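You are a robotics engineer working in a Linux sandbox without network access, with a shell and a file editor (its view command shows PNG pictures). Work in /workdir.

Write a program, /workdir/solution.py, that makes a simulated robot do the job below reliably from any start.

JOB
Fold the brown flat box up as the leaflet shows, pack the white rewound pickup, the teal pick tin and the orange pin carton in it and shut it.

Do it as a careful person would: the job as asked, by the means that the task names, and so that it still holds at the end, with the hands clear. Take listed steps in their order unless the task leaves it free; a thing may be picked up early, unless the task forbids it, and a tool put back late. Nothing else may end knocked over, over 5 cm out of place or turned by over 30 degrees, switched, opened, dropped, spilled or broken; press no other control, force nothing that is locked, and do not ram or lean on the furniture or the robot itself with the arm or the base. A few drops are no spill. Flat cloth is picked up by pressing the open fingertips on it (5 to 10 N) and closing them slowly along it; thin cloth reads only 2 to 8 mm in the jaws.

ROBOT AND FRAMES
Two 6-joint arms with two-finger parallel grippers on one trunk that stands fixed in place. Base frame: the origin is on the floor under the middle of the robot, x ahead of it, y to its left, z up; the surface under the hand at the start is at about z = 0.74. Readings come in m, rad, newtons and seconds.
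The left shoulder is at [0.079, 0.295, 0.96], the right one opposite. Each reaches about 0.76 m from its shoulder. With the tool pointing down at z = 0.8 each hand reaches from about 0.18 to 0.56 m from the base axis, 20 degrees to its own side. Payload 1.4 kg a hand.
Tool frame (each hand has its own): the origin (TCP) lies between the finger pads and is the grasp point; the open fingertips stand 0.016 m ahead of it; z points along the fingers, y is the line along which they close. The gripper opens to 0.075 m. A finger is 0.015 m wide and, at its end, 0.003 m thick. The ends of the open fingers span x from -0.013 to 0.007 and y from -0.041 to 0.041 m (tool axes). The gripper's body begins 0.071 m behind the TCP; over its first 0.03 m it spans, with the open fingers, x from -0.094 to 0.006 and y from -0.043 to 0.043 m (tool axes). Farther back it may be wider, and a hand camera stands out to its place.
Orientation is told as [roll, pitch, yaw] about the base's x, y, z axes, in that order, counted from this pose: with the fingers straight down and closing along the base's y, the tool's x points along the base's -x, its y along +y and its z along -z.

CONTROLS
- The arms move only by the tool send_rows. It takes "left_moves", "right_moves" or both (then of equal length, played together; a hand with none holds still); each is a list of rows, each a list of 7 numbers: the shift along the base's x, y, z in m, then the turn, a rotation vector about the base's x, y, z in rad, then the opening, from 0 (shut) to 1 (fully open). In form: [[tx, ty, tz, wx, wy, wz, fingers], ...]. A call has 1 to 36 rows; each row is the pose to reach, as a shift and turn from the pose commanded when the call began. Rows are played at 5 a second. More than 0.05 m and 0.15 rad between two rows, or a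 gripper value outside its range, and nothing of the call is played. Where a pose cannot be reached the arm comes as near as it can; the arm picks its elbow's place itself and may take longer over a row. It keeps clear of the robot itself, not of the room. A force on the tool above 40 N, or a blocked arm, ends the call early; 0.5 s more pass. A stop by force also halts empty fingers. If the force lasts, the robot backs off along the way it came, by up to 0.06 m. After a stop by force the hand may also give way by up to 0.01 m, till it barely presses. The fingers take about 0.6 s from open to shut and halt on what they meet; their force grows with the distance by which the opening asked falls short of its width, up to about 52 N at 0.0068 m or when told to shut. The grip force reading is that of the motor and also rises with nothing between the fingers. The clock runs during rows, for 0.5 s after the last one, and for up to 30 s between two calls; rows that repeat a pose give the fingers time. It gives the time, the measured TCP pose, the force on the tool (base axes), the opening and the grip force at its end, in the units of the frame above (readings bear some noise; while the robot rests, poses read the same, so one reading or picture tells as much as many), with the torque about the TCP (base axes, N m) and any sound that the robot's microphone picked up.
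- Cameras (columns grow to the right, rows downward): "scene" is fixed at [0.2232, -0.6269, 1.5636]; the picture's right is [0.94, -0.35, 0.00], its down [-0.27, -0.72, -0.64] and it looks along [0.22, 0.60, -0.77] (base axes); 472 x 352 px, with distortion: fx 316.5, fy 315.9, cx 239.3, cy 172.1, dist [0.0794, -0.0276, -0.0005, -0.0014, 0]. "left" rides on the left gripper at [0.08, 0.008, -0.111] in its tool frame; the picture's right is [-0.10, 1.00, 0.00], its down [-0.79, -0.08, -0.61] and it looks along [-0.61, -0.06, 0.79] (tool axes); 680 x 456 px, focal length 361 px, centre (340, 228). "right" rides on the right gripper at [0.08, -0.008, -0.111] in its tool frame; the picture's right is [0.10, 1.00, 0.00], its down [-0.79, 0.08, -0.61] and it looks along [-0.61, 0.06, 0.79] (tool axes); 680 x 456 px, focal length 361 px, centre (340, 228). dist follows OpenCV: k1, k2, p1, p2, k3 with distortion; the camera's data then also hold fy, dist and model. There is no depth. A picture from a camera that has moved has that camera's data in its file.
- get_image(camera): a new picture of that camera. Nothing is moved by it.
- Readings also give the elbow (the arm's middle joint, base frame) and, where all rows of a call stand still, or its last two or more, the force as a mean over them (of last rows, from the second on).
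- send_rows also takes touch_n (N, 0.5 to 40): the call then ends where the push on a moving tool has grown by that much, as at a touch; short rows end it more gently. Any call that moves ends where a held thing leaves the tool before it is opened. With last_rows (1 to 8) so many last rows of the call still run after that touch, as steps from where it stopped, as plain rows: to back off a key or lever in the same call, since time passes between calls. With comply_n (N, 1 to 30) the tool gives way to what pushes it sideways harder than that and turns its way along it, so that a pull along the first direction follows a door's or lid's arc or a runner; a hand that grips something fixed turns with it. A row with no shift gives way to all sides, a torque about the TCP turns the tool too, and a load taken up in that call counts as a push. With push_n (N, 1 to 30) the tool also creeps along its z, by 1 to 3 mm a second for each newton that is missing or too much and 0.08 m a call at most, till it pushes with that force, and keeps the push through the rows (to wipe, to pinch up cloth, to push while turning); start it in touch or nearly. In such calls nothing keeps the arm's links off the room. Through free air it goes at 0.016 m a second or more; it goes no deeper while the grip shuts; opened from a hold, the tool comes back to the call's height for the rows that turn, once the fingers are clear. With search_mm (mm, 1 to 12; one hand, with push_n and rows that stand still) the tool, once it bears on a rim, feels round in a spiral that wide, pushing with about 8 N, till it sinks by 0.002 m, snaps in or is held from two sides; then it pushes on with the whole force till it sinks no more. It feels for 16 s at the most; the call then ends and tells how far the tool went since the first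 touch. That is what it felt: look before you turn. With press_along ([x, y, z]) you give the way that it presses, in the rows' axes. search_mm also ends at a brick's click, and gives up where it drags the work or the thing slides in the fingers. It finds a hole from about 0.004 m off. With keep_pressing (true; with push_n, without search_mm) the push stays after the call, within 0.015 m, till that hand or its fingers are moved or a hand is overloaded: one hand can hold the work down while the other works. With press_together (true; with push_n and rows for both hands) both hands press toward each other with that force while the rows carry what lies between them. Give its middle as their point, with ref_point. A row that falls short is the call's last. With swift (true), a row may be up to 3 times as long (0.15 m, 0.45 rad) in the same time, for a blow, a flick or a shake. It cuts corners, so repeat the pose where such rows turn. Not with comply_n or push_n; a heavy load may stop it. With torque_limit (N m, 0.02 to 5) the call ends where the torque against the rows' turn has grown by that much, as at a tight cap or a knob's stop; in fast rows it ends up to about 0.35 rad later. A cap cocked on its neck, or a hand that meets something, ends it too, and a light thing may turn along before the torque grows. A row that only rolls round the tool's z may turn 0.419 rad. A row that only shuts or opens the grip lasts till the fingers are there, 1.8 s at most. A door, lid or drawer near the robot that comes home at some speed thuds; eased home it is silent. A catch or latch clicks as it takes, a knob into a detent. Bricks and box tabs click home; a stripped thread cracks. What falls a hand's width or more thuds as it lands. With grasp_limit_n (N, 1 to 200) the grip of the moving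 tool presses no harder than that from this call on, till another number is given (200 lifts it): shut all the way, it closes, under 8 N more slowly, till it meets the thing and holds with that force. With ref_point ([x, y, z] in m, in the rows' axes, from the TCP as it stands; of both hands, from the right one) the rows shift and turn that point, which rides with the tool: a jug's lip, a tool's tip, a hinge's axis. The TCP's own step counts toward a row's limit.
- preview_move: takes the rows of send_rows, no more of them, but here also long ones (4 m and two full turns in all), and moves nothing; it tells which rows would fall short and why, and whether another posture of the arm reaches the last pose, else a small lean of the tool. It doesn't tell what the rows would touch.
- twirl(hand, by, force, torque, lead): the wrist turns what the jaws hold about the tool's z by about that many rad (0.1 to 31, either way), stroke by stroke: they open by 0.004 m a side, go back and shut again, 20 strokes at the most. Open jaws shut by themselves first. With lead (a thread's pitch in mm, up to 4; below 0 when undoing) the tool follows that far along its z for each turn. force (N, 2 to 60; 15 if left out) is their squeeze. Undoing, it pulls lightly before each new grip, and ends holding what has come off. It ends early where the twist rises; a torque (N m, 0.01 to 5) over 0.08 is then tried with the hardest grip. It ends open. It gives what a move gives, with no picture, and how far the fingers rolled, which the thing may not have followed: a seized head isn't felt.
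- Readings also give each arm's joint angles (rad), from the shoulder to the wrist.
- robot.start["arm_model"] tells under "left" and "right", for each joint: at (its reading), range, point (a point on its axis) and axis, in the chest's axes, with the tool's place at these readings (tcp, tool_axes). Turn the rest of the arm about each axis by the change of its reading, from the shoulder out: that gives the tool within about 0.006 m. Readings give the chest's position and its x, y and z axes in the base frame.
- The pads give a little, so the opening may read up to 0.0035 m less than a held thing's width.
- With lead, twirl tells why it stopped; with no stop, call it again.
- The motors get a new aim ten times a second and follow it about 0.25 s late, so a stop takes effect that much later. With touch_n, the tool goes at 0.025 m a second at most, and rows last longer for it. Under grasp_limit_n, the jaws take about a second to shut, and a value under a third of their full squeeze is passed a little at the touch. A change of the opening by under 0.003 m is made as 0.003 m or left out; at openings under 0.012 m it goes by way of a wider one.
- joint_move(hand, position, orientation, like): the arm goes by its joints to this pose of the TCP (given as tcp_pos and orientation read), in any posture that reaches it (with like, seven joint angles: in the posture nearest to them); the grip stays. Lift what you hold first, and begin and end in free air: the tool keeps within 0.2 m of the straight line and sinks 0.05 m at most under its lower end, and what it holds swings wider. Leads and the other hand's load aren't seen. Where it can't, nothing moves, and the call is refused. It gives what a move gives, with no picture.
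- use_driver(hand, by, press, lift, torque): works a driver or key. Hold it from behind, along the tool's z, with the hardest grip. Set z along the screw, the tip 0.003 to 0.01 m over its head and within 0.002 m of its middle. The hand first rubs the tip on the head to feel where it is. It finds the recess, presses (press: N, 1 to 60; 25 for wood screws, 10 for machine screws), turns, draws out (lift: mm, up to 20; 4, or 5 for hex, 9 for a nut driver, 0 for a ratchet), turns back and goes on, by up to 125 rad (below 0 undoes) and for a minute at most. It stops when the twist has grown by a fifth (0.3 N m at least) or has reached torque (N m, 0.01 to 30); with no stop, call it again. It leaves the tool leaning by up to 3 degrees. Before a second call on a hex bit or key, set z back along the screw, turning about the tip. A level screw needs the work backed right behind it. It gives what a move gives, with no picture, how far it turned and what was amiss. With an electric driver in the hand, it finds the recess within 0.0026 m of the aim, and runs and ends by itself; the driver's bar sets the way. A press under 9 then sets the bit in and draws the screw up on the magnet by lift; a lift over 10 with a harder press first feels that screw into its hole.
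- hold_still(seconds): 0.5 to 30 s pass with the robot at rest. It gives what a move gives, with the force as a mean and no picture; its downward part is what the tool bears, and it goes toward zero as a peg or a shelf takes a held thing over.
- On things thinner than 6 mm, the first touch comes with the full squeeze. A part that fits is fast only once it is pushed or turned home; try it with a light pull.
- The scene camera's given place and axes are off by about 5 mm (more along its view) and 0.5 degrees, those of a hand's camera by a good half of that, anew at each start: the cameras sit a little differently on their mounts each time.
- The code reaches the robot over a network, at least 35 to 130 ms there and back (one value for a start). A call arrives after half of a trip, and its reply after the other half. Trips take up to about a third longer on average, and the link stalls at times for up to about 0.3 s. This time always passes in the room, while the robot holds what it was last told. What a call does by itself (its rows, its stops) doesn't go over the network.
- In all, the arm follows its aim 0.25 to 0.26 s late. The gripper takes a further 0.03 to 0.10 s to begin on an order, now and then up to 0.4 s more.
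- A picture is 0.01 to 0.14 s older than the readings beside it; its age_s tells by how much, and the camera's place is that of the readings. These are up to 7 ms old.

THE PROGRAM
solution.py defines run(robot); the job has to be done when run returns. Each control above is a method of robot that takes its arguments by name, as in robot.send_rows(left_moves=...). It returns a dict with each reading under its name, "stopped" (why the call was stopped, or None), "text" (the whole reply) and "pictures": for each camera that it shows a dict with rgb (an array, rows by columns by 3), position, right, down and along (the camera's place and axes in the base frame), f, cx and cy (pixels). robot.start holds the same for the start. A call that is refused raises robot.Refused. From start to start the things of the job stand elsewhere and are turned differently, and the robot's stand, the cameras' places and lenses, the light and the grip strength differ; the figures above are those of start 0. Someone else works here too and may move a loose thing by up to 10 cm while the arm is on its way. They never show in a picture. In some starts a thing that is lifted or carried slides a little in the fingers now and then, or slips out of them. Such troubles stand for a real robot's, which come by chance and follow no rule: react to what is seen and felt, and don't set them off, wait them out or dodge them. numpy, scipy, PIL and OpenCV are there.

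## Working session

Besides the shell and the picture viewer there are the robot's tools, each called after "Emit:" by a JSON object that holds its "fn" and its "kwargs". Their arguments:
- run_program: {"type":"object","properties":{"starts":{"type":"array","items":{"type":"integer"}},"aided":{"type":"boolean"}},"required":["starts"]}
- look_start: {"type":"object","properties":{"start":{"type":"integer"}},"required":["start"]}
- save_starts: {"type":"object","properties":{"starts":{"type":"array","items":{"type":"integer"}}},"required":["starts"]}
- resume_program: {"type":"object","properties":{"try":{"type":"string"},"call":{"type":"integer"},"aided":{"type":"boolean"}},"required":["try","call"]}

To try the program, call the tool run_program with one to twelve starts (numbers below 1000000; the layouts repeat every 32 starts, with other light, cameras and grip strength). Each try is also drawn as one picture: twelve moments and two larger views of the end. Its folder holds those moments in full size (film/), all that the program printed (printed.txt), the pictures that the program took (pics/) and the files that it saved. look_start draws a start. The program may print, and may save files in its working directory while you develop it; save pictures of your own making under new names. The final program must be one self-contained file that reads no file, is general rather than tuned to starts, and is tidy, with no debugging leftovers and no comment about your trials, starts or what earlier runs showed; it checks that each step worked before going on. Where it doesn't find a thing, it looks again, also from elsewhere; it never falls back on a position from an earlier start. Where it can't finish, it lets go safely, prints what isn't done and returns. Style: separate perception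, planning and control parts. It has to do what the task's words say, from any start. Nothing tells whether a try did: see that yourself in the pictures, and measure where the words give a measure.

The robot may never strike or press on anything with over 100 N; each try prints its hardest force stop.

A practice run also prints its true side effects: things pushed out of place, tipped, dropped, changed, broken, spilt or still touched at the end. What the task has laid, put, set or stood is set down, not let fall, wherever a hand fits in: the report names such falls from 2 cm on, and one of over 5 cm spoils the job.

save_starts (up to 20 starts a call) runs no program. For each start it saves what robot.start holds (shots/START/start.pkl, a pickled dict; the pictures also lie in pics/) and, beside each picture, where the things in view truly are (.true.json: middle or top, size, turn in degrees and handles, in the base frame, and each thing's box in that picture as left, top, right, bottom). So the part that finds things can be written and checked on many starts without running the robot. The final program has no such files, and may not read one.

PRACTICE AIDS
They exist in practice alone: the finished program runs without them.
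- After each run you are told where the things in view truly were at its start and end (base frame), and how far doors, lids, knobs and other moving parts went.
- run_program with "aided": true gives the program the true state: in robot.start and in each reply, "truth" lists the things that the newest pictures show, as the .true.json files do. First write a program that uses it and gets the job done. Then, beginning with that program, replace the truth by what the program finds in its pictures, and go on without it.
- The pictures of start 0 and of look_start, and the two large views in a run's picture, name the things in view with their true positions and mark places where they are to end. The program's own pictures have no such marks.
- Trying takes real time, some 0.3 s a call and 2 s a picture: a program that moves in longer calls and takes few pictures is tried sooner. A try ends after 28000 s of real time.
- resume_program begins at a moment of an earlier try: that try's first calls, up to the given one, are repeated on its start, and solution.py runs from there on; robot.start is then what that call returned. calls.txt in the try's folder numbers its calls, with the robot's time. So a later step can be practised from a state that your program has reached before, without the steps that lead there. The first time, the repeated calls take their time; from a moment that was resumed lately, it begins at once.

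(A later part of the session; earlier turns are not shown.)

```bash
cd /workdir && sed -n 1,390p dev/p4_run.py
```

```text
from p3_job import *  # DEV
# ============================================================================
# The job, step by step
# ============================================================================

ATTEMPTS = 7
SET_TIME = 4.5
FULL_GRIP = 200
ALL_ROUND = np.arange(0, 360, 5)
LATCHED = {"left side": 90, "right side": 90, "left front ear": 90, "right front ear": 90,
           "front": 89.5, "top": 81, "inner": 98}
SPRUNG_OPEN = {"back": 48, "lid": 48, "flap": 66}
VIEWS = {"side": (70, 0, 150), "ears": (70, 0, 150), "catch": (70, -60, 165), "roll": (70, -60, 165),
         "wing": (70, 120, 150), "back": (110, 100, 185), "shut": (120, 0, 170)}
FOLDS = {  # step: for each of its folds, the angles that it may have and those at which it is done
    "side": {"{} side": ((0, 120), (78, 112)), "{} front ear": ((-60, 10), (-60, 10)), "{} back ear": ((-60, 10), (-60, 10))},
    "ears": {"{} side": ((60, 112), (82, 112)), "{} front ear": ((-60, 110), (76, 104)), "{} back ear": ((-60, 110), (79, 104))},
    "catch": {"front": ((0, 80), (36, 95))},
    "roll": {"front": ((0, 100), (82, 100)), "top": ((0, 100), (65, 100)), "inner": ((0, 110), (60, 110))},
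    "wing": {"{} wing": ((0, 124), (86, 124))},
    "back": {"back": ((0, 70), (30, 70)), "lid": ((-12, 20), (-20, 32)), "flap": ((0, 100), (52, 100))},
    "shut": {"back": ((20, 92), (80, 100)), "lid": ((-10, 96), (82, 110))},
}


def apart(first, second):
    """How far two poses of the box differ at its ends."""
    return np.linalg.norm(first[:2, 3] - second[:2, 3]) + 0.12 * abs(wrap(yaw_of(first) - yaw_of(second)))


class Job:
    def __init__(self, robot):
        self.rig = Rig(robot)
        self.chains = {hand: arm.chain for hand, arm in self.rig.arms.items()}
        self.box, self.table = None, None
        self.angles, self.last_seen, self.items, self.packed = {}, {}, {}, {}
        self.stages, self.tried = [], defaultdict(list)
        self.latched = self.lid_creased = False

    def note(self, *args):  # DEV
        pass  # DEV

    def ck(self, *args):  # DEV
        pass  # DEV

    def record(self, *args):  # DEV
        pass  # DEV

    @property
    def layout(self):
        return Layout(self.chains, self.table, self.items)

    def own(self, hand):
        """The box's end that lies at a hand's side; and the other way round."""
        return hand if self.box[0, 1] > 0 else OTHER[hand]

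    # ---- Looking

    def survey(self):
        """Finds the blank, and from close views of it how each arm's true pose differs from its readings."""
        rig = self.rig
        shots = [rig.shot_of(camera, picture) for camera, picture in rig.robot.start["pictures"].items()]
        rig.move(**{hand: [parked(hand)] for hand in HANDS}, step=0.045)
        for _ in range(ATTEMPTS):
            fits = self.view_blank(search_box(shots, on_table(0.4, 0.03, 0.0), {}, 0.26, ALL_ROUND, 0.006))
            self.box = calibrate(rig, [fit for fit in fits if fit.share > 0.6 and fit.count > 50])
            print("fits", [(fit.count, round(fit.share, 2)) for fit in fits])  # DEV
            if self.box is not None:
                break
            shots = [rig.look("scene")] + [fit.shot for fit in fits[-6:]]
        else:
            raise GiveUp("the flat box isn't to be found")
        print("box", self.box[:2, 3] / MM, yaw_of(self.box) / DEG)  # DEV
        shots = [fit.shot for fit in fits]
        for shot in shots:
            shot.camera = rig.arms[shot.hand].true_camera(shot)
        for name in ITEMS:
            if not self.spot(name, shots):
                self.find(name)
        self.table = Table(shots, self.box, self.items)
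        print("items", {name: (place[:2, 3] / MM).round() for name, place in self.items.items()}, self.table.edge)  # DEV

    def view_blank(self, guess):
        """Fits the flat blank to pictures from several postures of each arm."""
        fits = []
        for hand in HANDS:
            for view in survey_views(self.chains[hand], hand, guess[:2, 3]):
                self.rig.move(**{hand: [view]}, step=0.04, rest=1)
                shot = self.rig.look(hand)
                fit = fit_blank(shot, search_box([shot], guess, {}, 0.05, np.arange(-12, 13, 2)))
                if fit.share < 0.6:
                    fit = max(fit, fit_blank(shot, search_box([shot], guess, {}, 0.14, ALL_ROUND, 0.006)), key=BoxFit.merit)
                if fit.share > 0.8:
                    guess = on_table(*fit.box[:2, 3], yaw_of(fit.box))
                fits.append(fit)
            self.rig.move(**{hand: [parked(hand)]}, step=0.04)
        return fits

    def spot(self, name, shots):
        """Notes where an item lies, if the pictures show it within the arms' reach."""
        sightings = [sighting for shot in shots for sighting in sight(shot, name, self.box)
                     if sighting.pose[0, 3] < 0.78 and abs(sighting.pose[1, 3]) < 0.44]
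        if sightings:
            self.items[name] = min(sightings, key=lambda sighting: sighting.doubt).pose
        return bool(sightings)

    def find(self, name):
        """Looks over the table for an item."""
        for point in search_points(self.items.get(name, self.box)[:3, 3]) + [self.box[:3, 3]]:
            hand = min(HANDS, key=lambda hand: np.linalg.norm((point - self.chains[hand].points[0])[:2]))
            self.park(OTHER[hand])
            self.rig.fly({hand: table_view(self.chains[hand], hand, point)}, rest=1)
            if self.spot(name, [self.rig.look(hand)]):
                return
        raise GiveUp(f"the {name} isn't to be found")

    def inspect(self, hand, step, doubts=None):
        """Looks across the box and reads its pose and its folds anew, from another view if the first is poor."""
        doubts = {name: span for name, span in (doubts or {}).items() if not (self.latched and name in LATCHED)}
        loose = [name for name in self.angles if not (self.latched and name in LATCHED)]
        spot, guesses = np.array(VIEWS[step]), [self.last_seen] + [{**self.angles, **SPRUNG_OPEN}] * ("lid" in doubts)
        for looker, shift in ((hand, (0, 0, 0)), (hand, (40, 0, 60)), (OTHER[hand], (20, 0, 40))):
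            if looker != hand:
                self.stand_by(hand)
            view = box_view(self.chains[looker], looker, self.box, spot + shift, OPENING * (step == "shut"))
            self.rig.fly({looker: view}, rest=1, grip=FULL_GRIP)
            shot = self.rig.look(looker)
            fit = read_box(shot, self.box, self.angles, loose, doubts)
            for angles in guesses:
                if (fit.share < 0.9 or "lid" in doubts) and angles != self.angles:
                    fit = max(fit, read_box(shot, self.box, angles, loose, doubts), key=BoxFit.merit)
            self.record(step, loose, doubts, fit)  # DEV
            if looker != hand:
                self.stand_by(looker)
            if fit.count >= 40 and fit.share >= 0.55:
                break
        else:
            raise GiveUp("the box isn't to be seen")
        self.box = on_table(*fit.box[:2, 3], yaw_of(fit.box))
        self.angles.update({name: fit.angles[name] / DEG for name in doubts})
        self.last_seen = dict(self.angles)
        for name in list(self.items):
            self.spot(name, [shot])
        return shot

    def doubts(self, hand, step):
        """The folds that a step works on, with the angles that they may have."""
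        spans = {name.format(self.own(hand)): span for name, (span, _) in FOLDS[step].items()}
        return {**spans, "lid": (-10, 70)} if step == "back" and self.lid_creased else spans

    def lacking(self, hand, step):
        """The folds of a step that aren't as they should be."""
        wanted = {name.format(self.own(hand)): span for name, (_, span) in FOLDS[step].items()}
        return [name for name, (low, high) in wanted.items() if not low <= self.angles.get(name, 0) <= high]

    # ---- Getting ready for a step

    def stand_by(self, *hands):
        self.rig.fly({hand: Way(within_reach(self.chains[hand], ready_way(self.box, hand).pose, parked(hand).pose))
                      for hand in hands})

    def park(self, *hands):
        self.rig.fly({hand: parked(hand) for hand in hands})

    def withdraw(self):
        """Lets go of whatever the hands hold or press, and takes them clear of the box."""
        rig = self.rig
        widths = {hand: min(arm.width + 14 * MM, OPENING) if arm.width > 1.5 * MM else 0.0 for hand, arm in rig.arms.items()}
        rig.move(**{hand: [Way(arm.tool, arm.grip * OPENING)] for hand, arm in rig.arms.items()}, strict=False)
        rig.move(**{hand: [Way(None, widths[hand])] for hand in HANDS}, rest=2, grip=FULL_GRIP, strict=False)
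        for hand, arm in rig.arms.items():
            below = TABLE_Z + 0.13 - apply(arm.tool, TIP)[2]
            if below > 0:
                back = backed_off(Way(arm.tool), 25)
                rig.move(**{hand: [back, raised(back, max(below / MM - 20, 0))]}, step=0.015, strict=False)
        self.stand_by(*HANDS)

    def sites(self, step, hand):
        print("  eases", step, [(role.site(self.chains, facing(self.box)).ease.tolist(), round(role.costs(self.chains, facing(self.box)[None]).min(), 1)) for role in roles_of(step, hand)])  # DEV
        return [role.site(self.chains, facing(self.box)) for role in roles_of(step, hand)]

    def arrange(self, stages, berth=0.0):
        """Takes the box to where some stages are within reach, with a berth round the items, unless it lies well enough."""
        carriers = [hand for hand in HANDS if 70 < self.angles.get(hand + " side", 0) < 115]
        if carriers and self.box[0, 1] < 0.45:
            self.turn_round(OTHER[carriers[0]])
        layout = Layout(self.chains, self.table, self.items, berth)
        move = layout.best_place(self.box, self.angles, stages, carriers) if carriers else None
        if move:
            self.stand_by(*HANDS)
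            self.carry(*move)

    def carry(self, goal, hand):
        """Draws the box over the mat by a standing side."""
        rig, grip = self.rig, roles_of("carry", hand)[0]
        print("carry", hand, goal[:2, 3] / MM, yaw_of(goal) / DEG)  # DEV
        self.inspect(hand, "side")
        site = grip.site(self.chains, self.box, goal)
        rig.move(**{hand: [carrying_way(site, hand, height, 40) for height in (110, 70, 22)]})
        rig.move(**{hand: [carrying_way(site, hand, 22, 0)]}, rest=3, grip=25)
        self.note("gripped", hand)  # DEV
        sites = [Site(blend(self.box, goal, share), site.ease) for share in np.linspace(0, 1, 7)]
        rig.move(**{hand: [carrying_way(site, hand, 27, 0) for site in sites] + [carrying_way(sites[-1], hand, 22, 0)]},
                 step=0.012, swing=0.06, rest=1)
        self.note("drawn", hand)  # DEV
        rig.move(**{hand: [carrying_way(sites[-1], hand, height, 36) for height in (22, 22, 110)]}, grip=FULL_GRIP)
        self.box = goal
        self.stand_by(hand)

    def turn_round(self, hand):
        """Lifts a blank that lies the wrong way round by its standing side, and sets it down with the lid away."""
        rig, side = self.rig, SIDE_OF[hand]
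        self.park(OTHER[hand])
        self.inspect(hand, "side")
        self.ck("turn")  # DEV
        first, *sites = self.layout.best_turn(self.box, hand)[1]
        rig.move(**{hand: [lifting_way(first, hand, height, 40) for height in (110, 70, 22)]})
        rig.move(**{hand: [lifting_way(first, hand, 22)]}, rest=3, grip=40)
        self.note("gripped", hand)  # DEV
        held = inverse(lifting_way(first, hand, 22).pose) @ self.box
        try:
            rig.move(**{hand: [lifting_way(site, hand, 27) for site in (first, sites[0])]}, step=0.012, retries=0)
            rig.move(**{hand: [lifting_way(sites[0], hand, 22 + Layout.LIFT, 0, Layout.CANT)]}, step=0.012, swing=0.06, retries=0, rest=2)  # DEV
            self.note("lifted", hand)  # DEV
            rig.move(**{hand: [lifting_way(site, hand, 22 + Layout.LIFT, 0, Layout.CANT) for site in sites]},
                     step=0.012, swing=0.06, retries=0)
            self.note("turned", hand)  # DEV
            rig.move(**{hand: [lifting_way(sites[-1], hand, 22)]}, step=0.008, retries=0, rest=1)
        finally:
            place = rig.arms[hand].tool @ held
            self.box = on_table(*place[:2, 3], yaw_of(place))
        self.note("down", hand)  # DEV
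        rig.move(**{hand: [lifting_way(sites[-1], hand, height, 36) for height in (22, 22, 110)]}, grip=FULL_GRIP)
        self.stand_by(hand)

    def approach(self, step, ends, in_doubt):
        """Sees to it that the box lies where a step can be done, and gives the hand for it, which has had a look."""
        steps = self.stages[0][0]
        for _ in range(ATTEMPTS):
            self.arrange([(steps, ends), *self.stages[1:]])
            layout, before = self.layout, self.box
            hand = min(map(self.own, ends), key=lambda hand: layout.step_costs(facing(before)[None], steps, hand)[0])
            self.stand_by(OTHER[hand])
            self.inspect(hand, step, self.doubts(hand, step) if in_doubt else {})
            if apart(before, self.box) < 15 * MM:
                break
        return hand

    # ---- Folding

    def touch_mat(self, hand, panel, hold):
        """Sets the fingertips down beside a panel. Its site takes on the height at which this hand finds the mat.

        Gives the height that they have in it, which is below zero where the panel overhangs the table.
        """
        rig, arm = self.rig, self.rig.arms[hand]
        touch = [panel.sliding(panel.BESIDE, -2, 0, down) for down in (0, 9, 9, 3)]
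        rig.move(**{hand: [panel.sliding(panel.BESIDE, 100), panel.sliding(panel.BESIDE, 12)], hold.hand: [hold.over(100), hold.over(12)]})
        rig.move(**{hand: touch, hold.hand: hold.set_down()[2:]}, step=0.008)
        self.note("touch", hand)  # DEV
        height = panel.tip(arm)[2]
        if height > 7:
            raise Setback("the fingertips came down on something")
        if apply(panel.site.box, panel.tip(arm) * MM)[0] < self.table.edge + 4 * MM:
            return height
        if height < -3:
            rig.move(**{hand: [raised(way, height) for way in touch[1:]]})
            self.note("touch2", hand)  # DEV
        panel.site = panel.site.lifted(panel.tip(arm)[2])
        return 0.0

    def meet_edge(self, hand, panel, hold):
        """Slides the fingertips over the mat against a flat panel's edge.

        Friction may leave them high on the edge, so they ease off and press down once more before they bite.
        """
        rig, arm = self.rig, self.rig.arms[hand]
        height, press = self.touch_mat(hand, panel, hold), panel.press
        counter = hold.down(-0.5 * press * panel.inward[:2])
        rig.move(**{hand: [panel.sliding(panel.BESIDE, height, 0, 0.15 * press), panel.sliding(6, height, 3, 0.2 * press),
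                           panel.sliding(0, height, press, 0.35 * press)], hold.hand: [hold.down()] * 2 + [counter]}, step=0.005)
        self.note("push", hand)  # DEV
        for down in (0.15 * press, -1, -4):
            if panel.gap(arm) > 3:
                rig.move(**{hand: [panel.sliding(0, height, press, down)]})
                self.note("eased", hand)  # DEV
        if abs(panel.gap(arm)) > 7:
            raise Setback("the fingertips didn't meet the edge")
        rig.move(**{hand: [panel.sliding(0, height, *effort) for effort in ((2, 1), (2, 9), (press, 9), (press, 3))]})
        self.note("bite", hand)  # DEV
        if abs(panel.gap(arm)) > 7:
            raise Setback("the fingertips rode over the edge")

    def catch_flap(self, hand, flap):
        """Lifts a flat panel by the friction on its edge. Gives the angle at which it will rest."""
        rig, arm = self.rig, self.rig.arms[hand]
        start, aim = flap.place_of(arm), 0.0
        for _ in range(7):
            short = flap.CATCH - flap.turned(start, arm)
            if short > 3:
                stride = max(short / 2, 5)
                rig.move(**{hand: [flap.caught(start, angle) for angle in steps(aim, aim + stride, 4)[1:]]}, rest=1)
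                aim += stride
                self.note(f"caught {aim:.0f} {flap.turned(start, arm):.0f}", hand)  # DEV
        if not 30 < flap.turned(start, arm) < 80:
            raise Setback("the fingertips lost the edge")
        return 0.47 * flap.turned(start, arm)

    def fold_flap(self, hand, kind):
        """Creases a flat side or wing far past upright, so that it springs back to upright."""
        site, held, at_edge = self.sites(kind, hand)
        rig, flat, hold, end = self.rig, Flap(at_edge, hand, kind), Hold(held, OTHER[hand], kind), self.own(hand)
        rest = self.angles.get(f"{end} {kind}", 0)
        if rest < 12:
            self.meet_edge(hand, flat, hold)
            rest = self.catch_flap(hand, flat)
        else:
            self.touch_mat(hand, flat, hold)
        flap = Flap(Site(flat.site.box, site.ease), hand, kind)
        rig.move(**{hand: [flat.sliding(flat.BESIDE, 0.6 * flat.depth), *flap.hook_and_turn(rest)], hold.hand: [hold.down()]}, step=0.012)
        self.note("peak", hand)  # DEV
        rig.wait(SET_TIME)
        rig.move(**{hand: flap.let_back()})
        rig.move(**{hold.hand: [hold.over(2), hold.over(85)]})
        self.stand_by(hold.hand)
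        self.angles[f"{end} {kind}"] = 0.58 * flap.peak
        if kind == "side":
            self.angles.update({end + " front ear": -42, end + " back ear": -42})

    def turn_ears(self, hand):
        rig, side, lacking = self.rig, SIDE_OF[hand], self.lacking(hand, "ears")
        if hand + " front ear" in lacking:
            site, held = self.sites("front ear", hand)
            hold, angle = Hold(held, OTHER[hand], "front ear"), self.angles[hand + " front ear"]
            rig.move(**{hand: [site.way((side * 125, -70, 100))], hold.hand: hold.set_down()})
            if angle < 12:
                self.push_ear(site, hand, "front", angle - 12, 72, 10)
            self.twist_ear(site, hand, np.clip(angle, 50, 70))
            rig.move(**{hand: [site.way((side * 125, 0, 85))], hold.hand: [hold.over(2), hold.over(70)]})
        site, held = self.sites("back ear", hand)
        hold = Hold(held, OTHER[hand], "back ear")
        rig.move(**{hand: [site.way((side * 125, 0, 85))], hold.hand: hold.set_down()})
        if hand + " back ear" in lacking:
            self.push_ear(site, hand, "back", self.angles[hand + " back ear"] - 12, 145, 86)
        nudge = [site.against(hand + " side", {hand + " side": angle}, (side * 128, 0), 0, (side * 20, 0), push)
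                 for angle, push in ((70, 0), (94, 1.5))]
        rig.move(**{hand: [raised(nudge[0], 45), *nudge, nudge[1], nudge[0], raised(nudge[0], 50)]}, step=0.02)
        rig.move(**{hold.hand: [hold.over(2), hold.over(85)]})
        self.stand_by(hold.hand)
        self.angles.update({hand + " side": 90, hand + " front ear": 86, hand + " back ear": 84})

    def push_ear(self, site, hand, end, first, peak, last):
        start = ear_way(site, hand, end, first)
        self.rig.move(**{hand: [raised(start, 50), start] + [ear_way(site, hand, end, angle, 1.4)
                                                              for angle in steps(first + 10, peak, 14)]})
        self.note(end, hand)  # DEV
        self.rig.wait(SET_TIME - 1)
        back = [ear_way(site, hand, end, angle) for angle in steps(peak - 15, last, 20)]
        self.rig.move(**{hand: back + [raised(back[-1], 50)]})

    def twist_ear(self, site, hand, first):
        """Takes a front ear that is part way in between the jaws, and creases it far past square.

        A hand that has to lean at first takes a new, upright grip on the way.
        """
        rig, start, upright = self.rig, ear_grip(site, hand, first, 68), Site(site.box)
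        rig.move(**{hand: [raised(start, 55), start]})
        self.note("astride", hand)  # DEV
        rig.move(**{hand: [ear_grip(site, hand, first)]}, rest=3, grip=14)
        self.note("ear held", hand)  # DEV
        if site.ease[1] > 0:
            rig.move(**{hand: [ear_grip(site, hand, angle) for angle in steps(first, 78, 8)]
                        + [ear_grip(site, hand, 78, 14)] * 2 + [ear_grip(upright, hand, 78, 14)]})
            rig.move(**{hand: [ear_grip(upright, hand, 78)]}, rest=3)
            self.note("held anew", hand)  # DEV
            first = 78
        rig.move(**{hand: [ear_grip(upright, hand, angle) for angle in steps(first + 7, 152, 9)]})
        self.note("twisted", hand)  # DEV
        rig.wait(SET_TIME - 1)
        rig.move(**{hand: [ear_grip(upright, hand, angle) for angle in steps(140, 87, 12)]})
        self.note("back", hand)  # DEV
        loose = ear_grip(upright, hand, 87, 24)
        rig.move(**{hand: [loose, loose, raised(loose, 55)]}, grip=FULL_GRIP)
        self.note("let go", hand)  # DEV

    def lift_front(self, hand):
        """Raises the front wall, its top and the inner wall as one, so that they stay about half way up."""
        site, held = self.sites("catch", hand)
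        rig, arm, front, hold = self.rig, self.rig.arms[hand], Front(site, hand), Hold(held, OTHER[hand], "catch")
        first = self.angles.get("front", 0)
```

```bash
cd /workdir && sed -n 391,760p dev/p4_run.py; cat tmp/sol_full.py; cat dev/h.py
```

```text
        if first < 7:
            self.meet_edge(hand, front, hold)
            first, up = 0, front.tip(arm)[2]
        else:
            up = -5
            start = front.caught(first, up, 0, 12)
            rig.move(**{hand: [raised(start, 80), start], hold.hand: hold.set_down()})
            rig.move(**{hand: [front.caught(first, up, 0, 2), front.caught(first, up)],
                        hold.hand: [hold.down(-0.5 * front.press * front.inward[:2])]}, step=0.008)
        self.note("hooked", hand)  # DEV
        rig.move(**{hand: [front.caught(angle, up) for angle in (*steps(first, first + 15, 3), *steps(first + 21, 86, 6))]})
        self.note("up", hand)  # DEV
        if abs(front.gap(arm)) > 12:
            raise Setback("the finger lost the inner wall's edge")
        rig.wait(SET_TIME - 1)
        away = front.caught(48, up, 0, 14)
        rig.move(**{hand: [front.caught(angle, up, 5) for angle in (74, 62, 48)] + [front.caught(48, up, 0), away, raised(away, 70)],
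                    hold.hand: [hold.down()]})
        rig.move(**{hold.hand: [hold.over(2), hold.over(90)]})
        self.stand_by(hold.hand)
        self.angles["front"] = 46

    def roll_front(self, hand):
        site, held = self.sites("roll", hand)
        rig, side, front, hold = self.rig, SIDE_OF[hand], Front(site, hand), Hold(held, OTHER[hand], "roll")
        first = min(self.angles["front"] - 6, 40)
        start = front.pushed_up(first)
        rig.move(**{hand: [raised(start, 85), start], hold.hand: hold.set_down()})
        rig.move(**{hand: [front.pushed_up(angle, np.interp(angle, [40, 75], [0, 2.5])) for angle in steps(first + 7, 88, 8)]
                    + [front.rolled(roll, 5) for roll in steps(10, 50, 10)]
                    + [front.rolled(roll, 6, 6) for roll in steps(60, 100, 10)]})
        self.note("rolled", hand)  # DEV
        rig.move(**{hold.hand: [hold.over(2), hold.over(15), hold.over(55, (-side * 20, 14)), hold.over(80, (-side * 90, 24))]})
        rig.move(**{hand: [front.rolled(roll, 7, 2) for roll in steps(110, 130, 10)]})
        self.note("r130", hand)  # DEV
        self.ck("r130")  # DEV
        self.latch_front(hand, front)
        self.stand_by(hold.hand)
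        self.angles.update(LATCHED)

    def latch_front(self, hand, front):
        """The jaws squeeze the tabs over their slots, then ease off while pressing down so that the tabs drop in."""
        rig, arm = self.rig, self.rig.arms[hand]
        rig.move(**{hand: [front.rolled(roll, 2, -2) for roll in steps(140, 160, 10)]})
        height, rig.heard = front.site.tip_of(arm)[2], []
        for _ in range(6):
            rig.move(**{hand: [front.astride(height + 2, 14), front.astride(height + 6, 0)]}, rest=4, grip=FULL_GRIP)
            heard = list(rig.heard); self.note("squeeze", hand); rig.heard = heard  # DEV
            for grip in (22, 15, 10) if arm.width < 10 * MM else ():
                if rig.clicks < 2:
                    rig.move(**{hand: [front.astride(height, 0, 20)]}, rest=3, grip=grip)
                    heard = list(rig.heard); self.note(f"latch {grip}", hand); rig.heard = heard  # DEV
            if rig.clicks >= 2:
                break
        self.latched = rig.clicks >= 2
        rig.move(**{hand: [front.astride(height, 0), front.astride(height, 34), front.astride(height, 34), front.astride(70, 34)]},
                 grip=FULL_GRIP)
        self.note("front", hand)  # DEV
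        if self.latched:
            rig.move(**{hand: [front.on_top(z) for z in (70, 70, 55, 45)] + [front.on_top(46, 22)]}, rest=2)
            self.note("seating", hand)  # DEV
            rig.move(**{hand: [front.on_top(46)]})
        rig.move(**{hand: [front.on_top(100)]})
        self.note("seated", hand)  # DEV

    def fold_back(self, hand):
        """Creases the back wall's foot and the lid's flap, while the other hand holds the front wall."""
        if self.angles.get("lid", 0) > 32:
            self.flatten_lid(hand)
        rig, holder, held = self.rig, OTHER[hand], self.sites("back", hand)[1]
        rig.move(**{holder: [clamp_way(held, holder, 100, 30), clamp_way(held, holder, 16, 30)]})
        rig.move(**{holder: [clamp_way(held, holder, 16, 0)]}, rest=2)
        rig.move(**{holder: [clamp_way(held, holder, 16, 0, 8)]})
        if "back" in self.lacking(hand, "back"):
            self.raise_back(hand, Lid(Site(self.box), hand))
            self.inspect(hand, "back", self.doubts(hand, "back"))
        if "back" not in self.lacking(hand, "back"):
            self.crease_flap(hand, Lid(Site(self.box), hand))
        rig.move(**{holder: [clamp_way(held, holder, 16, width) for width in (0, 30, 30)] + [clamp_way(held, holder, 100, 30)]})
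        self.stand_by(holder)

    def raise_back(self, hand, lid):
        rig, first = self.rig, self.angles.get("back", 0)
        rig.move(**{hand: [raised(lid.by_wing(first, 34), 80), lid.by_wing(first, 34)]})
        rig.move(**{hand: [lid.by_wing(first, 0)]}, rest=3, grip=14)
        self.note("wing held", hand)  # DEV
        rig.move(**{hand: [lid.by_wing(angle, 0, 3) for angle in steps(first + 6, 102, 6)]})
        self.note("up", hand)  # DEV
        rig.wait(SET_TIME)
        rig.move(**{hand: [lid.by_wing(angle, 0) for angle in steps(95, 62, 8)]})
        rig.move(**{hand: [lid.by_wing(62, 30), lid.by_wing(62, 30), lid.by_wing(62, 30, out=60)]}, grip=FULL_GRIP)
        self.note("let go", hand)  # DEV
        self.angles.update(back=46, lid=22 * self.lid_creased)

    def crease_flap(self, hand, lid):
        rig, back, bend, peak = self.rig, self.angles["back"], self.angles.get("lid", 0), lid.FLAP_PEAK
        upright, rest = 90 - back - bend, 0.57 * peak
        rig.move(**{hand: [lid.by_flap(back, bend, upright + 20, 72, 70), lid.by_flap(back, bend, upright, 72, 45),
                           lid.by_flap(back, bend, upright, 72)]})
        rig.move(**{hand: [lid.by_flap(back, bend, upright, 0)]}, rest=4)
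        self.note("pinched", hand)  # DEV
        if rig.arms[hand].width < 0.8 * MM:
            raise Setback("the jaws missed the flap")
        rig.move(**{hand: [lid.by_flap(np.interp(angle, [upright, peak], [back, back - 10]), bend, angle, 0)
                           for angle in steps(upright + 10, peak, 10)]})
        self.note("peak", hand)  # DEV
        rig.wait(3)
        rig.move(**{hand: [lid.by_flap(back, bend, rest, width) for width in (0, 20, 20)] + [lid.by_flap(back, bend, rest, 20, 60)]})
        self.note("flap", hand)  # DEV
        self.angles.update(back=back - 4, flap=rest)

    # ---- Packing

    def plan_packing(self, name):
        others = {other: place for other, place in self.items.items() if other != name}
        packing = Packing(Layout(self.chains, self.table, others), self.box, self.angles, name, self.items[name], self.packed)
        plan = packing.plan()
        if plan is None:
            raise Blocked("no hand can take it from where it lies")
        return packing, *plan

    def pack(self, name):
        """Sets an item down in the box. One that has fallen in is taken up again for that, if a hand fits."""
        for attempt in range(ATTEMPTS):
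            try:
                if attempt:
                    self.find(name)
                self.ck(f"{name}_{attempt}")  # DEV
                self.pick_and_put(name)
            except Blocked as trouble:
                print(f"{name}: {trouble}")
                if not over_floor(self.box, self.items[name][:3, 3]):
                    self.arrange(self.stages, berth=(attempt + 1) * 25 * MM)
            except Setback as trouble:
                print(f"{name}: {trouble}")
                self.note("setback", *HANDS)  # DEV
                self.withdraw()
                continue
            print("  in box", name, (inverse(self.box) @ self.items[name])[:2, 3] / MM)  # DEV
            if out_of_the_way(name, inverse(self.box) @ self.items[name]):
                self.packed[name] = inverse(self.box) @ self.items.pop(name)
                return
        raise GiveUp(f"the {name} can't be packed")

    def pick_and_put(self, name):
        rig = self.rig
        packing, hand, width, pick, put, route = self.plan_packing(name)
        self.park(OTHER[hand])
        self.stand_by(hand)
        view = raised(backed_off(Way(pick), 95), 15).pose
        rig.fly({hand: Way(within_reach(self.chains[hand], view, parked(hand).pose), OPENING)}, rest=1)
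        before = self.items[name]
        if not self.spot(name, [rig.look(hand)]) or np.linalg.norm((self.items[name] - before)[:2, 3]) > 25 * MM:
            raise Setback("it isn't where it was")
        print(name, hand, (self.items[name] - before)[:2, 3] / MM)  # DEV
        packing, hand, width, pick, put, route = self.plan_packing(name)
        arm, wide = rig.arms[hand], min(width + packing.pick_play, OPENING)
        rig.move(**{hand: [raised(Way(pick, wide), 70), raised(Way(pick, wide), 20)]})
        rig.move(**{hand: [Way(pick, wide)]}, step=0.008, rest=1)
        rig.move(**{hand: [Way(pick, 0.0)]}, rest=4, grip=18)
        self.note("picked", hand)  # DEV
        if not -5 * MM < arm.width - width < 3 * MM:
            raise Setback("the jaws didn't shut on it as they should")
        try:
            rig.move(**{hand: [Way(tool, 0.0) for tool in route]}, retries=0, rest=1)
            self.note("over", hand)  # DEV
            rig.move(**{hand: [raised(Way(put, 0.0), 12)]}, step=0.015, retries=0)
        except Setback:
            self.put_back(hand, name, pick, route)
            raise
        rig.move(**{hand: [Way(put, 0.0, -2 * Z)]}, step=0.006, retries=0, rest=1)
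        self.note("put", hand)  # DEV
        loose = Way(put, arm.width + packing.PUT_PLAY + 2 * MM)
        rig.move(**{hand: [loose, loose, loose, raised(loose, 25), raised(loose, 90)]}, step=0.02)
        self.items[name] = packing.slot
        if not self.spot(name, [self.inspect(hand, "side")]):
            self.find(name)
        self.note("packed", hand)  # DEV

    def put_back(self, hand, name, pick, route):
        """Sets an item that is still in the jaws down where it was. One that has slipped out is looked for below them."""
        rig, arm = self.rig, self.rig.arms[hand]
        rig.wait(1)
        if arm.width < 10 * MM:
            self.items[name] = on_table(*apply(arm.tool, TIP)[:2], 0.0)
            return
        rig.settle(hand)
        passed = min(range(len(route)), key=lambda index: np.linalg.norm((route[index] - arm.tool)[:2, 3]))
        rig.move(**{hand: [Way(tool, 0.0) for tool in (*route[passed::-1], pick)]}, step=0.015, retries=0, strict=False)

    # ---- Shutting

    def hold_corner(self, hand):
        """The other hand presses on the box's front corner."""
        corner = Hold(self.sites("shut", hand)[1], OTHER[hand], "shut")
        self.rig.move(**{corner.hand: corner.set_down()})
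        self.note("held", corner.hand)  # DEV
        if not corner.bears(self.rig.arms[corner.hand]):
            raise Setback("the holding fingers missed the box's corner")
        return corner

    def shut(self, hand):
        rig, lid, corner = self.rig, Lid(Site(self.box), hand), self.hold_corner(hand)
        back, bend, flap = self.angles["back"], self.angles["lid"], min(self.angles["flap"], 70)
        start = lid.pushed_over(back, bend, flap, gap=14)
        upright = min(bend + (90 - back) * (0.25 if bend < 10 else 0.55), 56)
        self.lid_creased = True
        rig.move(**{hand: [backed_off(start, 70), start]})
        rig.move(**{hand: [lid.pushed_over(angle, np.interp(angle, [back, 90], [bend, upright]), flap,
                                           np.interp(angle, [back, 90], [0, 2.3])) for angle in steps(back, 90, 7)],
                    corner.hand: [corner.down(), corner.down(), corner.down((0, 2))]})
        self.note("upright", hand, corner.hand)  # DEV
        rig.move(**{hand: [lid.pushed_over(90, angle, flap, 2.3) for angle in steps(upright, 56, 6)],
                    corner.hand: [corner.down((0, 2))] * 3 + [corner.down()]}, rest=1)
        self.note("over", hand, corner.hand)  # DEV
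        self.ck("over")  # DEV
        if not corner.bears(rig.arms[corner.hand]):
            raise Setback("the holding fingers slid off the box's corner")
        self.tuck(hand, lid, corner)
        self.stand_by(corner.hand)
        self.angles.update(back=88, lid=94, flap=86)

    def flatten_lid(self, hand):
        """Takes the crease out of a lid that has sprung open again, since it would close before the back wall is up."""
        rig, lid, corner = self.rig, Lid(Site(self.box), hand), self.hold_corner(hand)
        back, bend, flap = self.angles["back"], self.angles["lid"], self.angles["flap"]
        start = lid.pushed_back(back, bend, flap, gap=14)
        rig.move(**{hand: [backed_off(start, 60), start]
                    + [lid.pushed_back(back * share, bend * share, flap, 2) for share in steps(1, 0, 0.1)]
                    + [lid.pushed_back(0, 0, flap, 6)]})
        self.note("flat", hand)  # DEV
        rig.wait(SET_TIME)
        back_up = [lid.pushed_back(angle, angle, flap, gap=angle / 2) for angle in steps(0, 18, 6)]
        rig.move(**{hand: back_up + [backed_off(back_up[-1], 70)]})
        rig.move(**{corner.hand: corner.lift_off(10, 50)})
        self.stand_by(corner.hand)
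        self.note("let go", hand)  # DEV
        self.angles.update(back=8, lid=10)
        self.inspect(hand, "back")

    def dip_flap(self, hand, lid, angle, spot):
        """Bends the flap in with one fingertip till it is over the inside, and lowers it there. Gives the push that holds it.

        A fingertip too near the crease lets the flap come down on the front wall; one past its end catches it and jams.
        """
        rig, arm = self.rig, self.rig.arms[hand]
        rest, lever = min(self.angles["flap"], 70), 34.0
        for _ in range(4):
            inward = 1.5
            bending = [lid.tucking(spot, angle, flap, np.interp(flap, [rest, 118], [-1.4, inward]), lever)
                       for flap in steps(rest - 4, 118, 7)]
            rig.move(**{hand: bending}, step=0.01, grip=20)
            for lid_angle in (angle, angle, 64, 68, 72):
                self.note(f"bent {lid.lag(arm).round(1)} {inward:.1f}", hand)  # DEV
                inward = np.clip(inward + 0.25 * lid.lag(arm)[1], 0, 4)
                rig.move(**{hand: [lid.tucking(spot, lid_angle, 118, inward, np.interp(lid_angle, [60, 72], [lever, 28]))]})
                if lid.lag(arm)[2] < -6:
                    break
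            else:
                return inward
            self.note(f"blocked {lid.lag(arm).round(1)} {inward:.1f}", hand)  # DEV
            lever += -6 if lid_angle < 70 else 4
            rig.move(**{hand: bending[::-1]}, step=0.01)
        raise Setback("the flap doesn't go into the box")

    def tuck(self, hand, lid, corner):
        """Gets the flap into the box, draws the front finger out from behind it and presses the lid."""
        rig, arm = self.rig, self.rig.arms[hand]
        angle, spot = lid.touched(arm)
        inward = min(self.dip_flap(hand, lid, angle, spot), 1.5)
        self.note(f"dipped {lid.lag(arm).round(1)}", hand)  # DEV
        rig.move(**{hand: [lid.tucking(spot, 73, 118, inward)]})
        rig.move(**{corner.hand: corner.lift_off(10, 50)})
        rig.move(**{hand: [lid.tucking(spot, 76, 118, inward)]})
        self.note(f"low {lid.lag(arm).round(1)}", hand)  # DEV
        width = arm.grip * OPENING / MM
        rig.move(**{hand: [lid.pressed(spot, lid_angle, tilt, width + wider, (0, -4))
                           for lid_angle, tilt, wider in ((77, 18, 5), (79, 10, 11), (82, 3, 17))]}, step=0.01, swing=0.06)
        self.note("peeled", hand)  # DEV
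        rig.move(**{hand: [lid.pressed(spot, 86, -3, 62, (0, -4)), lid.pressed(spot, 90, -7, 62, (0, -10))]}, step=0.01)
        self.note("pressed", hand)  # DEV
        rig.wait(SET_TIME + 1)
        rest = lid.pressed(spot, 90, -7, 62)
        rig.move(**{hand: [rest, raised(rest, 12), raised(rest, 70)]}, step=0.01)
        self.note("shut", hand)  # DEV

    # ---- The whole job

    def begin(self):
        self.survey()
        first = self.own(self.layout.first_hand(self.box))
        self.stages = [(("side",), (first,)), (("side",), (OTHER[first],)),
                       *[(("front ear", "back ear"), (hand,)) for hand in HANDS], (("catch",), HANDS), (("roll",), HANDS),
                       *[(("wing",), (hand,)) for hand in HANDS], (("back",), HANDS), (("shut",), HANDS)]

    def next_stage(self):
        """Does the first stage that is left and looks whether it worked; if not, it stays first.

        Where either hand may do it, the other one takes over after three tries.
        """
        stage = (first, *_), ends = self.stages[0]
        step, tried, hand = "ears" if first == "front ear" else first, self.tried[stage], None
        if len(tried) >= ATTEMPTS:
            raise GiveUp(f"the step '{step}' fails")
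        if len(tried) >= 3:
            ends = (min(ends, key=tried.count),)
        try:
            for name in Packing.PLACES if step == "shut" else ():
                if name not in self.packed:
                    self.pack(name)
            hand = self.approach(step, ends, in_doubt=bool(tried))
            if not tried or self.lacking(hand, step):
                if self.undone_before(step):
                    self.stages.insert(0, ((self.undone_before(step),), HANDS))
                    return
                print(step, hand, len(tried))  # DEV
                self.ck(f"{step}{len(self.stages)}_{len(tried)}")  # DEV
                self.ACTIONS[step](self, hand)
                self.inspect(hand, step, self.doubts(hand, step))
            if self.lacking(hand, step):
                print(f"{step}: not yet as it should be: {', '.join(self.lacking(hand, step))}")
            else:
                self.stages.pop(0)
        except Setback as trouble:
            print(f"{step}: {trouble}")
            self.note("setback", *HANDS)  # DEV
            self.withdraw()
        tried.append(hand)

    def undone_before(self, step):
        """The earlier step that a failed try at this one has undone, if any."""
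        front, back, lid = (self.angles.get(name, 0) for name in ("front", "back", "lid"))
        if step == "roll" and front < 28:
            return "catch"
        if step == "shut" and back < 75 and (back < 26 or lid > 32):
            return "back"
        return None

    ACTIONS = {"side": lambda job, hand: job.fold_flap(hand, "side"), "ears": turn_ears, "catch": lift_front,
               "roll": roll_front, "wing": lambda job, hand: job.fold_flap(hand, "wing"), "back": fold_back, "shut": shut}

    def left_to_do(self):
        steps = [steps[0] for steps, _ in self.stages] if self.box is not None else ["all"]
        return ", ".join(steps + [f"pack the {name}" for name in ITEMS if name not in self.packed])

    def finish(self):
        """Takes the hands clear of everything."""
        if self.box is not None:
            self.withdraw()
        self.rig.move(**{hand: [parked(hand)] for hand in HANDS}, step=0.04, strict=False)


def run(robot):
    job = Job(robot)
    try:
        job.begin()
        while job.stages:
            job.next_stage()
        print("The box is folded, packed and shut.")
    except (GiveUp, Setback, robot.Refused) as trouble:
        print(f"Giving up: {trouble}. Not done: {job.left_to_do()}.")
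    job.finish()
import sys; sys.path.insert(0,'/workdir/dev')
from h import *
import p4_run

@main
def run(robot):
    j=devjob(robot); j.begin(); j.ck('s0')
    while j.stages: j.next_stage()
    j.finish(); j.note('end')
    print('DONE')
"""experiment harness"""
from p2_ctl import *
import pickle,os,time,sys
from collections import Counter
np.set_printoptions(precision=1,suppress=True,linewidth=220)
SIGN={'left':1,'right':-1}
class Log:
    def __init__(s,robot): s.r=robot; s.start=robot.start; s.Refused=robot.Refused; s.log=[('start',{},robot.start)]; s.n=0; s.truth={}; s.eat(robot.start)
    def eat(s,o):
        s.fresh={t['name'].replace('brown flat box','').strip():t for t in o.get('truth') or []}; s.truth.update(s.fresh)
    def __getattr__(s,n):
        def f(**k):
            o=getattr(s.r,n)(**k); s.log.append((n,k,o)); s.n+=1; s.eat(o); return o
        return f
    def save(s): pickle.dump(s.log,open('log.pkl','wb'))
SHORT={'left side':'LS','right side':'RS','left front ear':'lfe','right front ear':'rfe','left back ear':'lbe','right back ear':'rbe','front wall':'FW','wall top':'top','inner wall':'IW','back wall':'BW','lid':'lid','lid flap':'flap','left lid wing':'lw','right lid wing':'rw'}
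HIDE=set(); RECS=[]
def ck(rig,name,**extra):
    pickle.dump(dict(n=rig.robot.n,arms=rig.arms,extra=extra),open(f'ck_{name}.pkl','wb')); open('cks.txt','a').write(f'{name} {rig.robot.n}\n')
def restore(robot,run,name):
    d=pickle.load(open(f'/workdir/runs/{run}/ck_{name}.pkl','rb')); rig=Rig.__new__(Rig); rig.robot=robot; rig.arms=d['arms']; rig.heard=[]; rig.reply=robot.start; robot.n=d['n']
    for a in rig.arms.values():
        if not hasattr(a.chain,'drift'): aim=a.aim; a.adopt(a.offsets,a.mount); a.aim=aim
        if not hasattr(a,'effort'): a.effort=np.zeros(3); a.aim=a.true_tool(a.chain.solve(a.told,a.joints)[0])
    return rig,d['extra']
def rep(rig,B,tag='',hands=HANDS):
    f=rig.robot.fresh; s=f'[{rig.robot.n}] {tag}: '+' '.join(f"{v}={f[k]['now']:.0f}" for k,v in SHORT.items() if k in f and abs(f[k]['now'])>.5 and v not in HIDE)
    if '' in f: b=f['']; s+=f" box{(np.array(b['centre'])*1000).round().astype(int).tolist()} {b['yaw']:.0f} t{b['tilt']}"
    for h in hands:
        a=rig.arms[h]; s+=f" |{h[0]} tip{(apply(inverse(B)@a.tool,TIP)*1000).round(1).tolist()} P{(a.push@B[:3,:3]).round(1).tolist()} w{a.width*1000:.0f}"
    if rig.reply['stopped']: s+=' STOP '+rig.reply['stopped']
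    if rig.heard: s+=' '+str(rig.heard); rig.heard=[]
    print(s)
def park(h): return hand_pose((.27,SIGN[h]*.33,.96),-SIGN[h]*.3)
def views(h,c):
    s=SIGN[h]
    return [hand_pose((c[0]-.03,c[1]+s*.10,.89),-s*.9,(0,s*.15)),hand_pose((c[0]-.07,c[1]+s*.03,.92),0),hand_pose((c[0]-.06,c[1]+s*.03,.87),-s*.3,(-.35,0)),hand_pose((c[0]-.04,c[1]-s*.04,.87),s*.7,(0,s*.3))]
def hp(B,tip,yaw=0,lean=(0,0),finger=0):
    """box frame, mm & degrees; yaw 0 = slanted edge toward lid"""
    return B@hand_pose(np.array(tip)*MM,(yaw+90)*DEG,np.array(lean)*DEG,finger*MM)
def W(B,tip,yaw=0,lean=(0,0),f=(0,0,0),w=0,finger=0):
    return Way(hp(B,tip,yaw,lean,finger),None if w is None else w*MM,B[:3,:3]@np.array(f,float))
def main(go):
    def run(robot):
        robot=Log(robot); out=sys.stdout; sys.stdout=open('log.txt','w',buffering=1)
        try: go(robot)
        except (GiveUp,Setback) as e: print('GIVEUP',e)
        finally:
            robot.save(); sys.stdout=out; print(open('log.txt').read().splitlines()[-1][:150])
    return run
NAMES={'left side':'left side','right side':'right side','left front ear':'left front ear','right front ear':'right front ear','left back ear':'left back ear','right back ear':'right back ear','front':'front wall','top':'wall top','inner':'inner wall','back':'back wall','lid':'lid','flap':'lid flap','left wing':'left lid wing','right wing':'right lid wing'}
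def true_angles(robot): return {k:robot.truth[v]['now']*DEG for k,v in NAMES.items() if v in robot.truth}
def refit(rig,h,B,angles,loose,spread=(.02,.02,.04,.005,.005,.002)):
    s=rig.look(h); f=BoxFit(s,B,{k:v*DEG for k,v in angles.items()},np.array(spread),{k:v*DEG for k,v in loose.items()},spans=(20,14,9,6,4,3))
    t=rig.robot.truth['']; Bn=on_table(*f.box[:2,3],yaw_of(f.box))
    print(f'  fit n{f.count} s{f.share:.2f}',(f.box[:3,3]*1000).round(1),round(yaw_of(f.box)/DEG,1),'true',t['centre'],t['yaw'],{k:round(f.angles[k]/DEG) for k in loose})
    return Bn,f
def devjob(robot,run=None,name=None):
    import p4_run
    class J(p4_run.Job):
        def note(s,tag,*hands): rep(s.rig,s.box,f"{s.rig.reply.get('time',0):.0f}s {tag}",hands)
        def ck(s,name): ck(s.rig,name,B=s.box,state={k:v for k,v in s.__dict__.items() if k!='rig'})
        def record(s,step,loose,doubts,fit):
            r=s.rig.robot; tr={k:round(v/DEG) for k,v in true_angles(r).items()}; t=r.truth.get('')
            RECS.append(dict(i=len(r.log)-1,step=step,box=s.box,angles=dict(s.angles),loose=loose,doubts=doubts,truth=tr,tbox=t and truebox(r),hand=fit.shot.hand,arm=pickle.dumps(s.rig.arms[fit.shot.hand])))
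            pickle.dump(RECS,open('recs.pkl','wb'))
            off=(apply(inverse(s.box),fit.box[:3,3])/MM).round(1).tolist()
            print(f'  [{r.n}] fit {step} {fit.shot.hand[0]} n{fit.count} s{fit.share:.2f} d{off} {wrap(yaw_of(fit.box)-yaw_of(s.box))/DEG:.1f}',
                  ' '.join(f"{SHORT[NAMES[k]]}{'?' if k in doubts else ''}={fit.angles[k]/DEG:.0f}/{tr.get(k)}" for k in dict.fromkeys([*doubts,*loose]) if k in doubts or abs(fit.angles[k]/DEG-tr.get(k,0))>5))
    j=J(robot)
    if run:
        j.rig,e=restore(robot,run,name); j.__dict__.update(e.get('state',{})); j.box=e['B']
    return j

def truebox(robot):
    t=robot.truth['']; return on_table(t['centre'][0],t['centre'][1],t['yaw']*DEG)

FRONT_DONE={'left side':90,'right side':90,'left front ear':90,'right front ear':90,'left back ear':84,'right back ear':84,'front':89.5,'top':81,'inner':98}

def logged_shots(run,ckname='cal'):
    log=pickle.load(open(f'/workdir/runs/{run}/log.pkl','rb')); d=pickle.load(open(f'/workdir/runs/{run}/ck_{ckname}.pkl','rb'))
    rig=Rig.__new__(Rig); rig.arms=d['arms']; rig.heard=[]; out=[]
    for n,k,o in log[1:]:
        if n=='get_image':
            if k['camera']!='scene': out.append(rig.shot_of(k['camera'],o['pictures'][k['camera']]))
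        elif 'left_tcp_pos' in o: rig.take(o)
    return rig,out,d['extra']['B']
```

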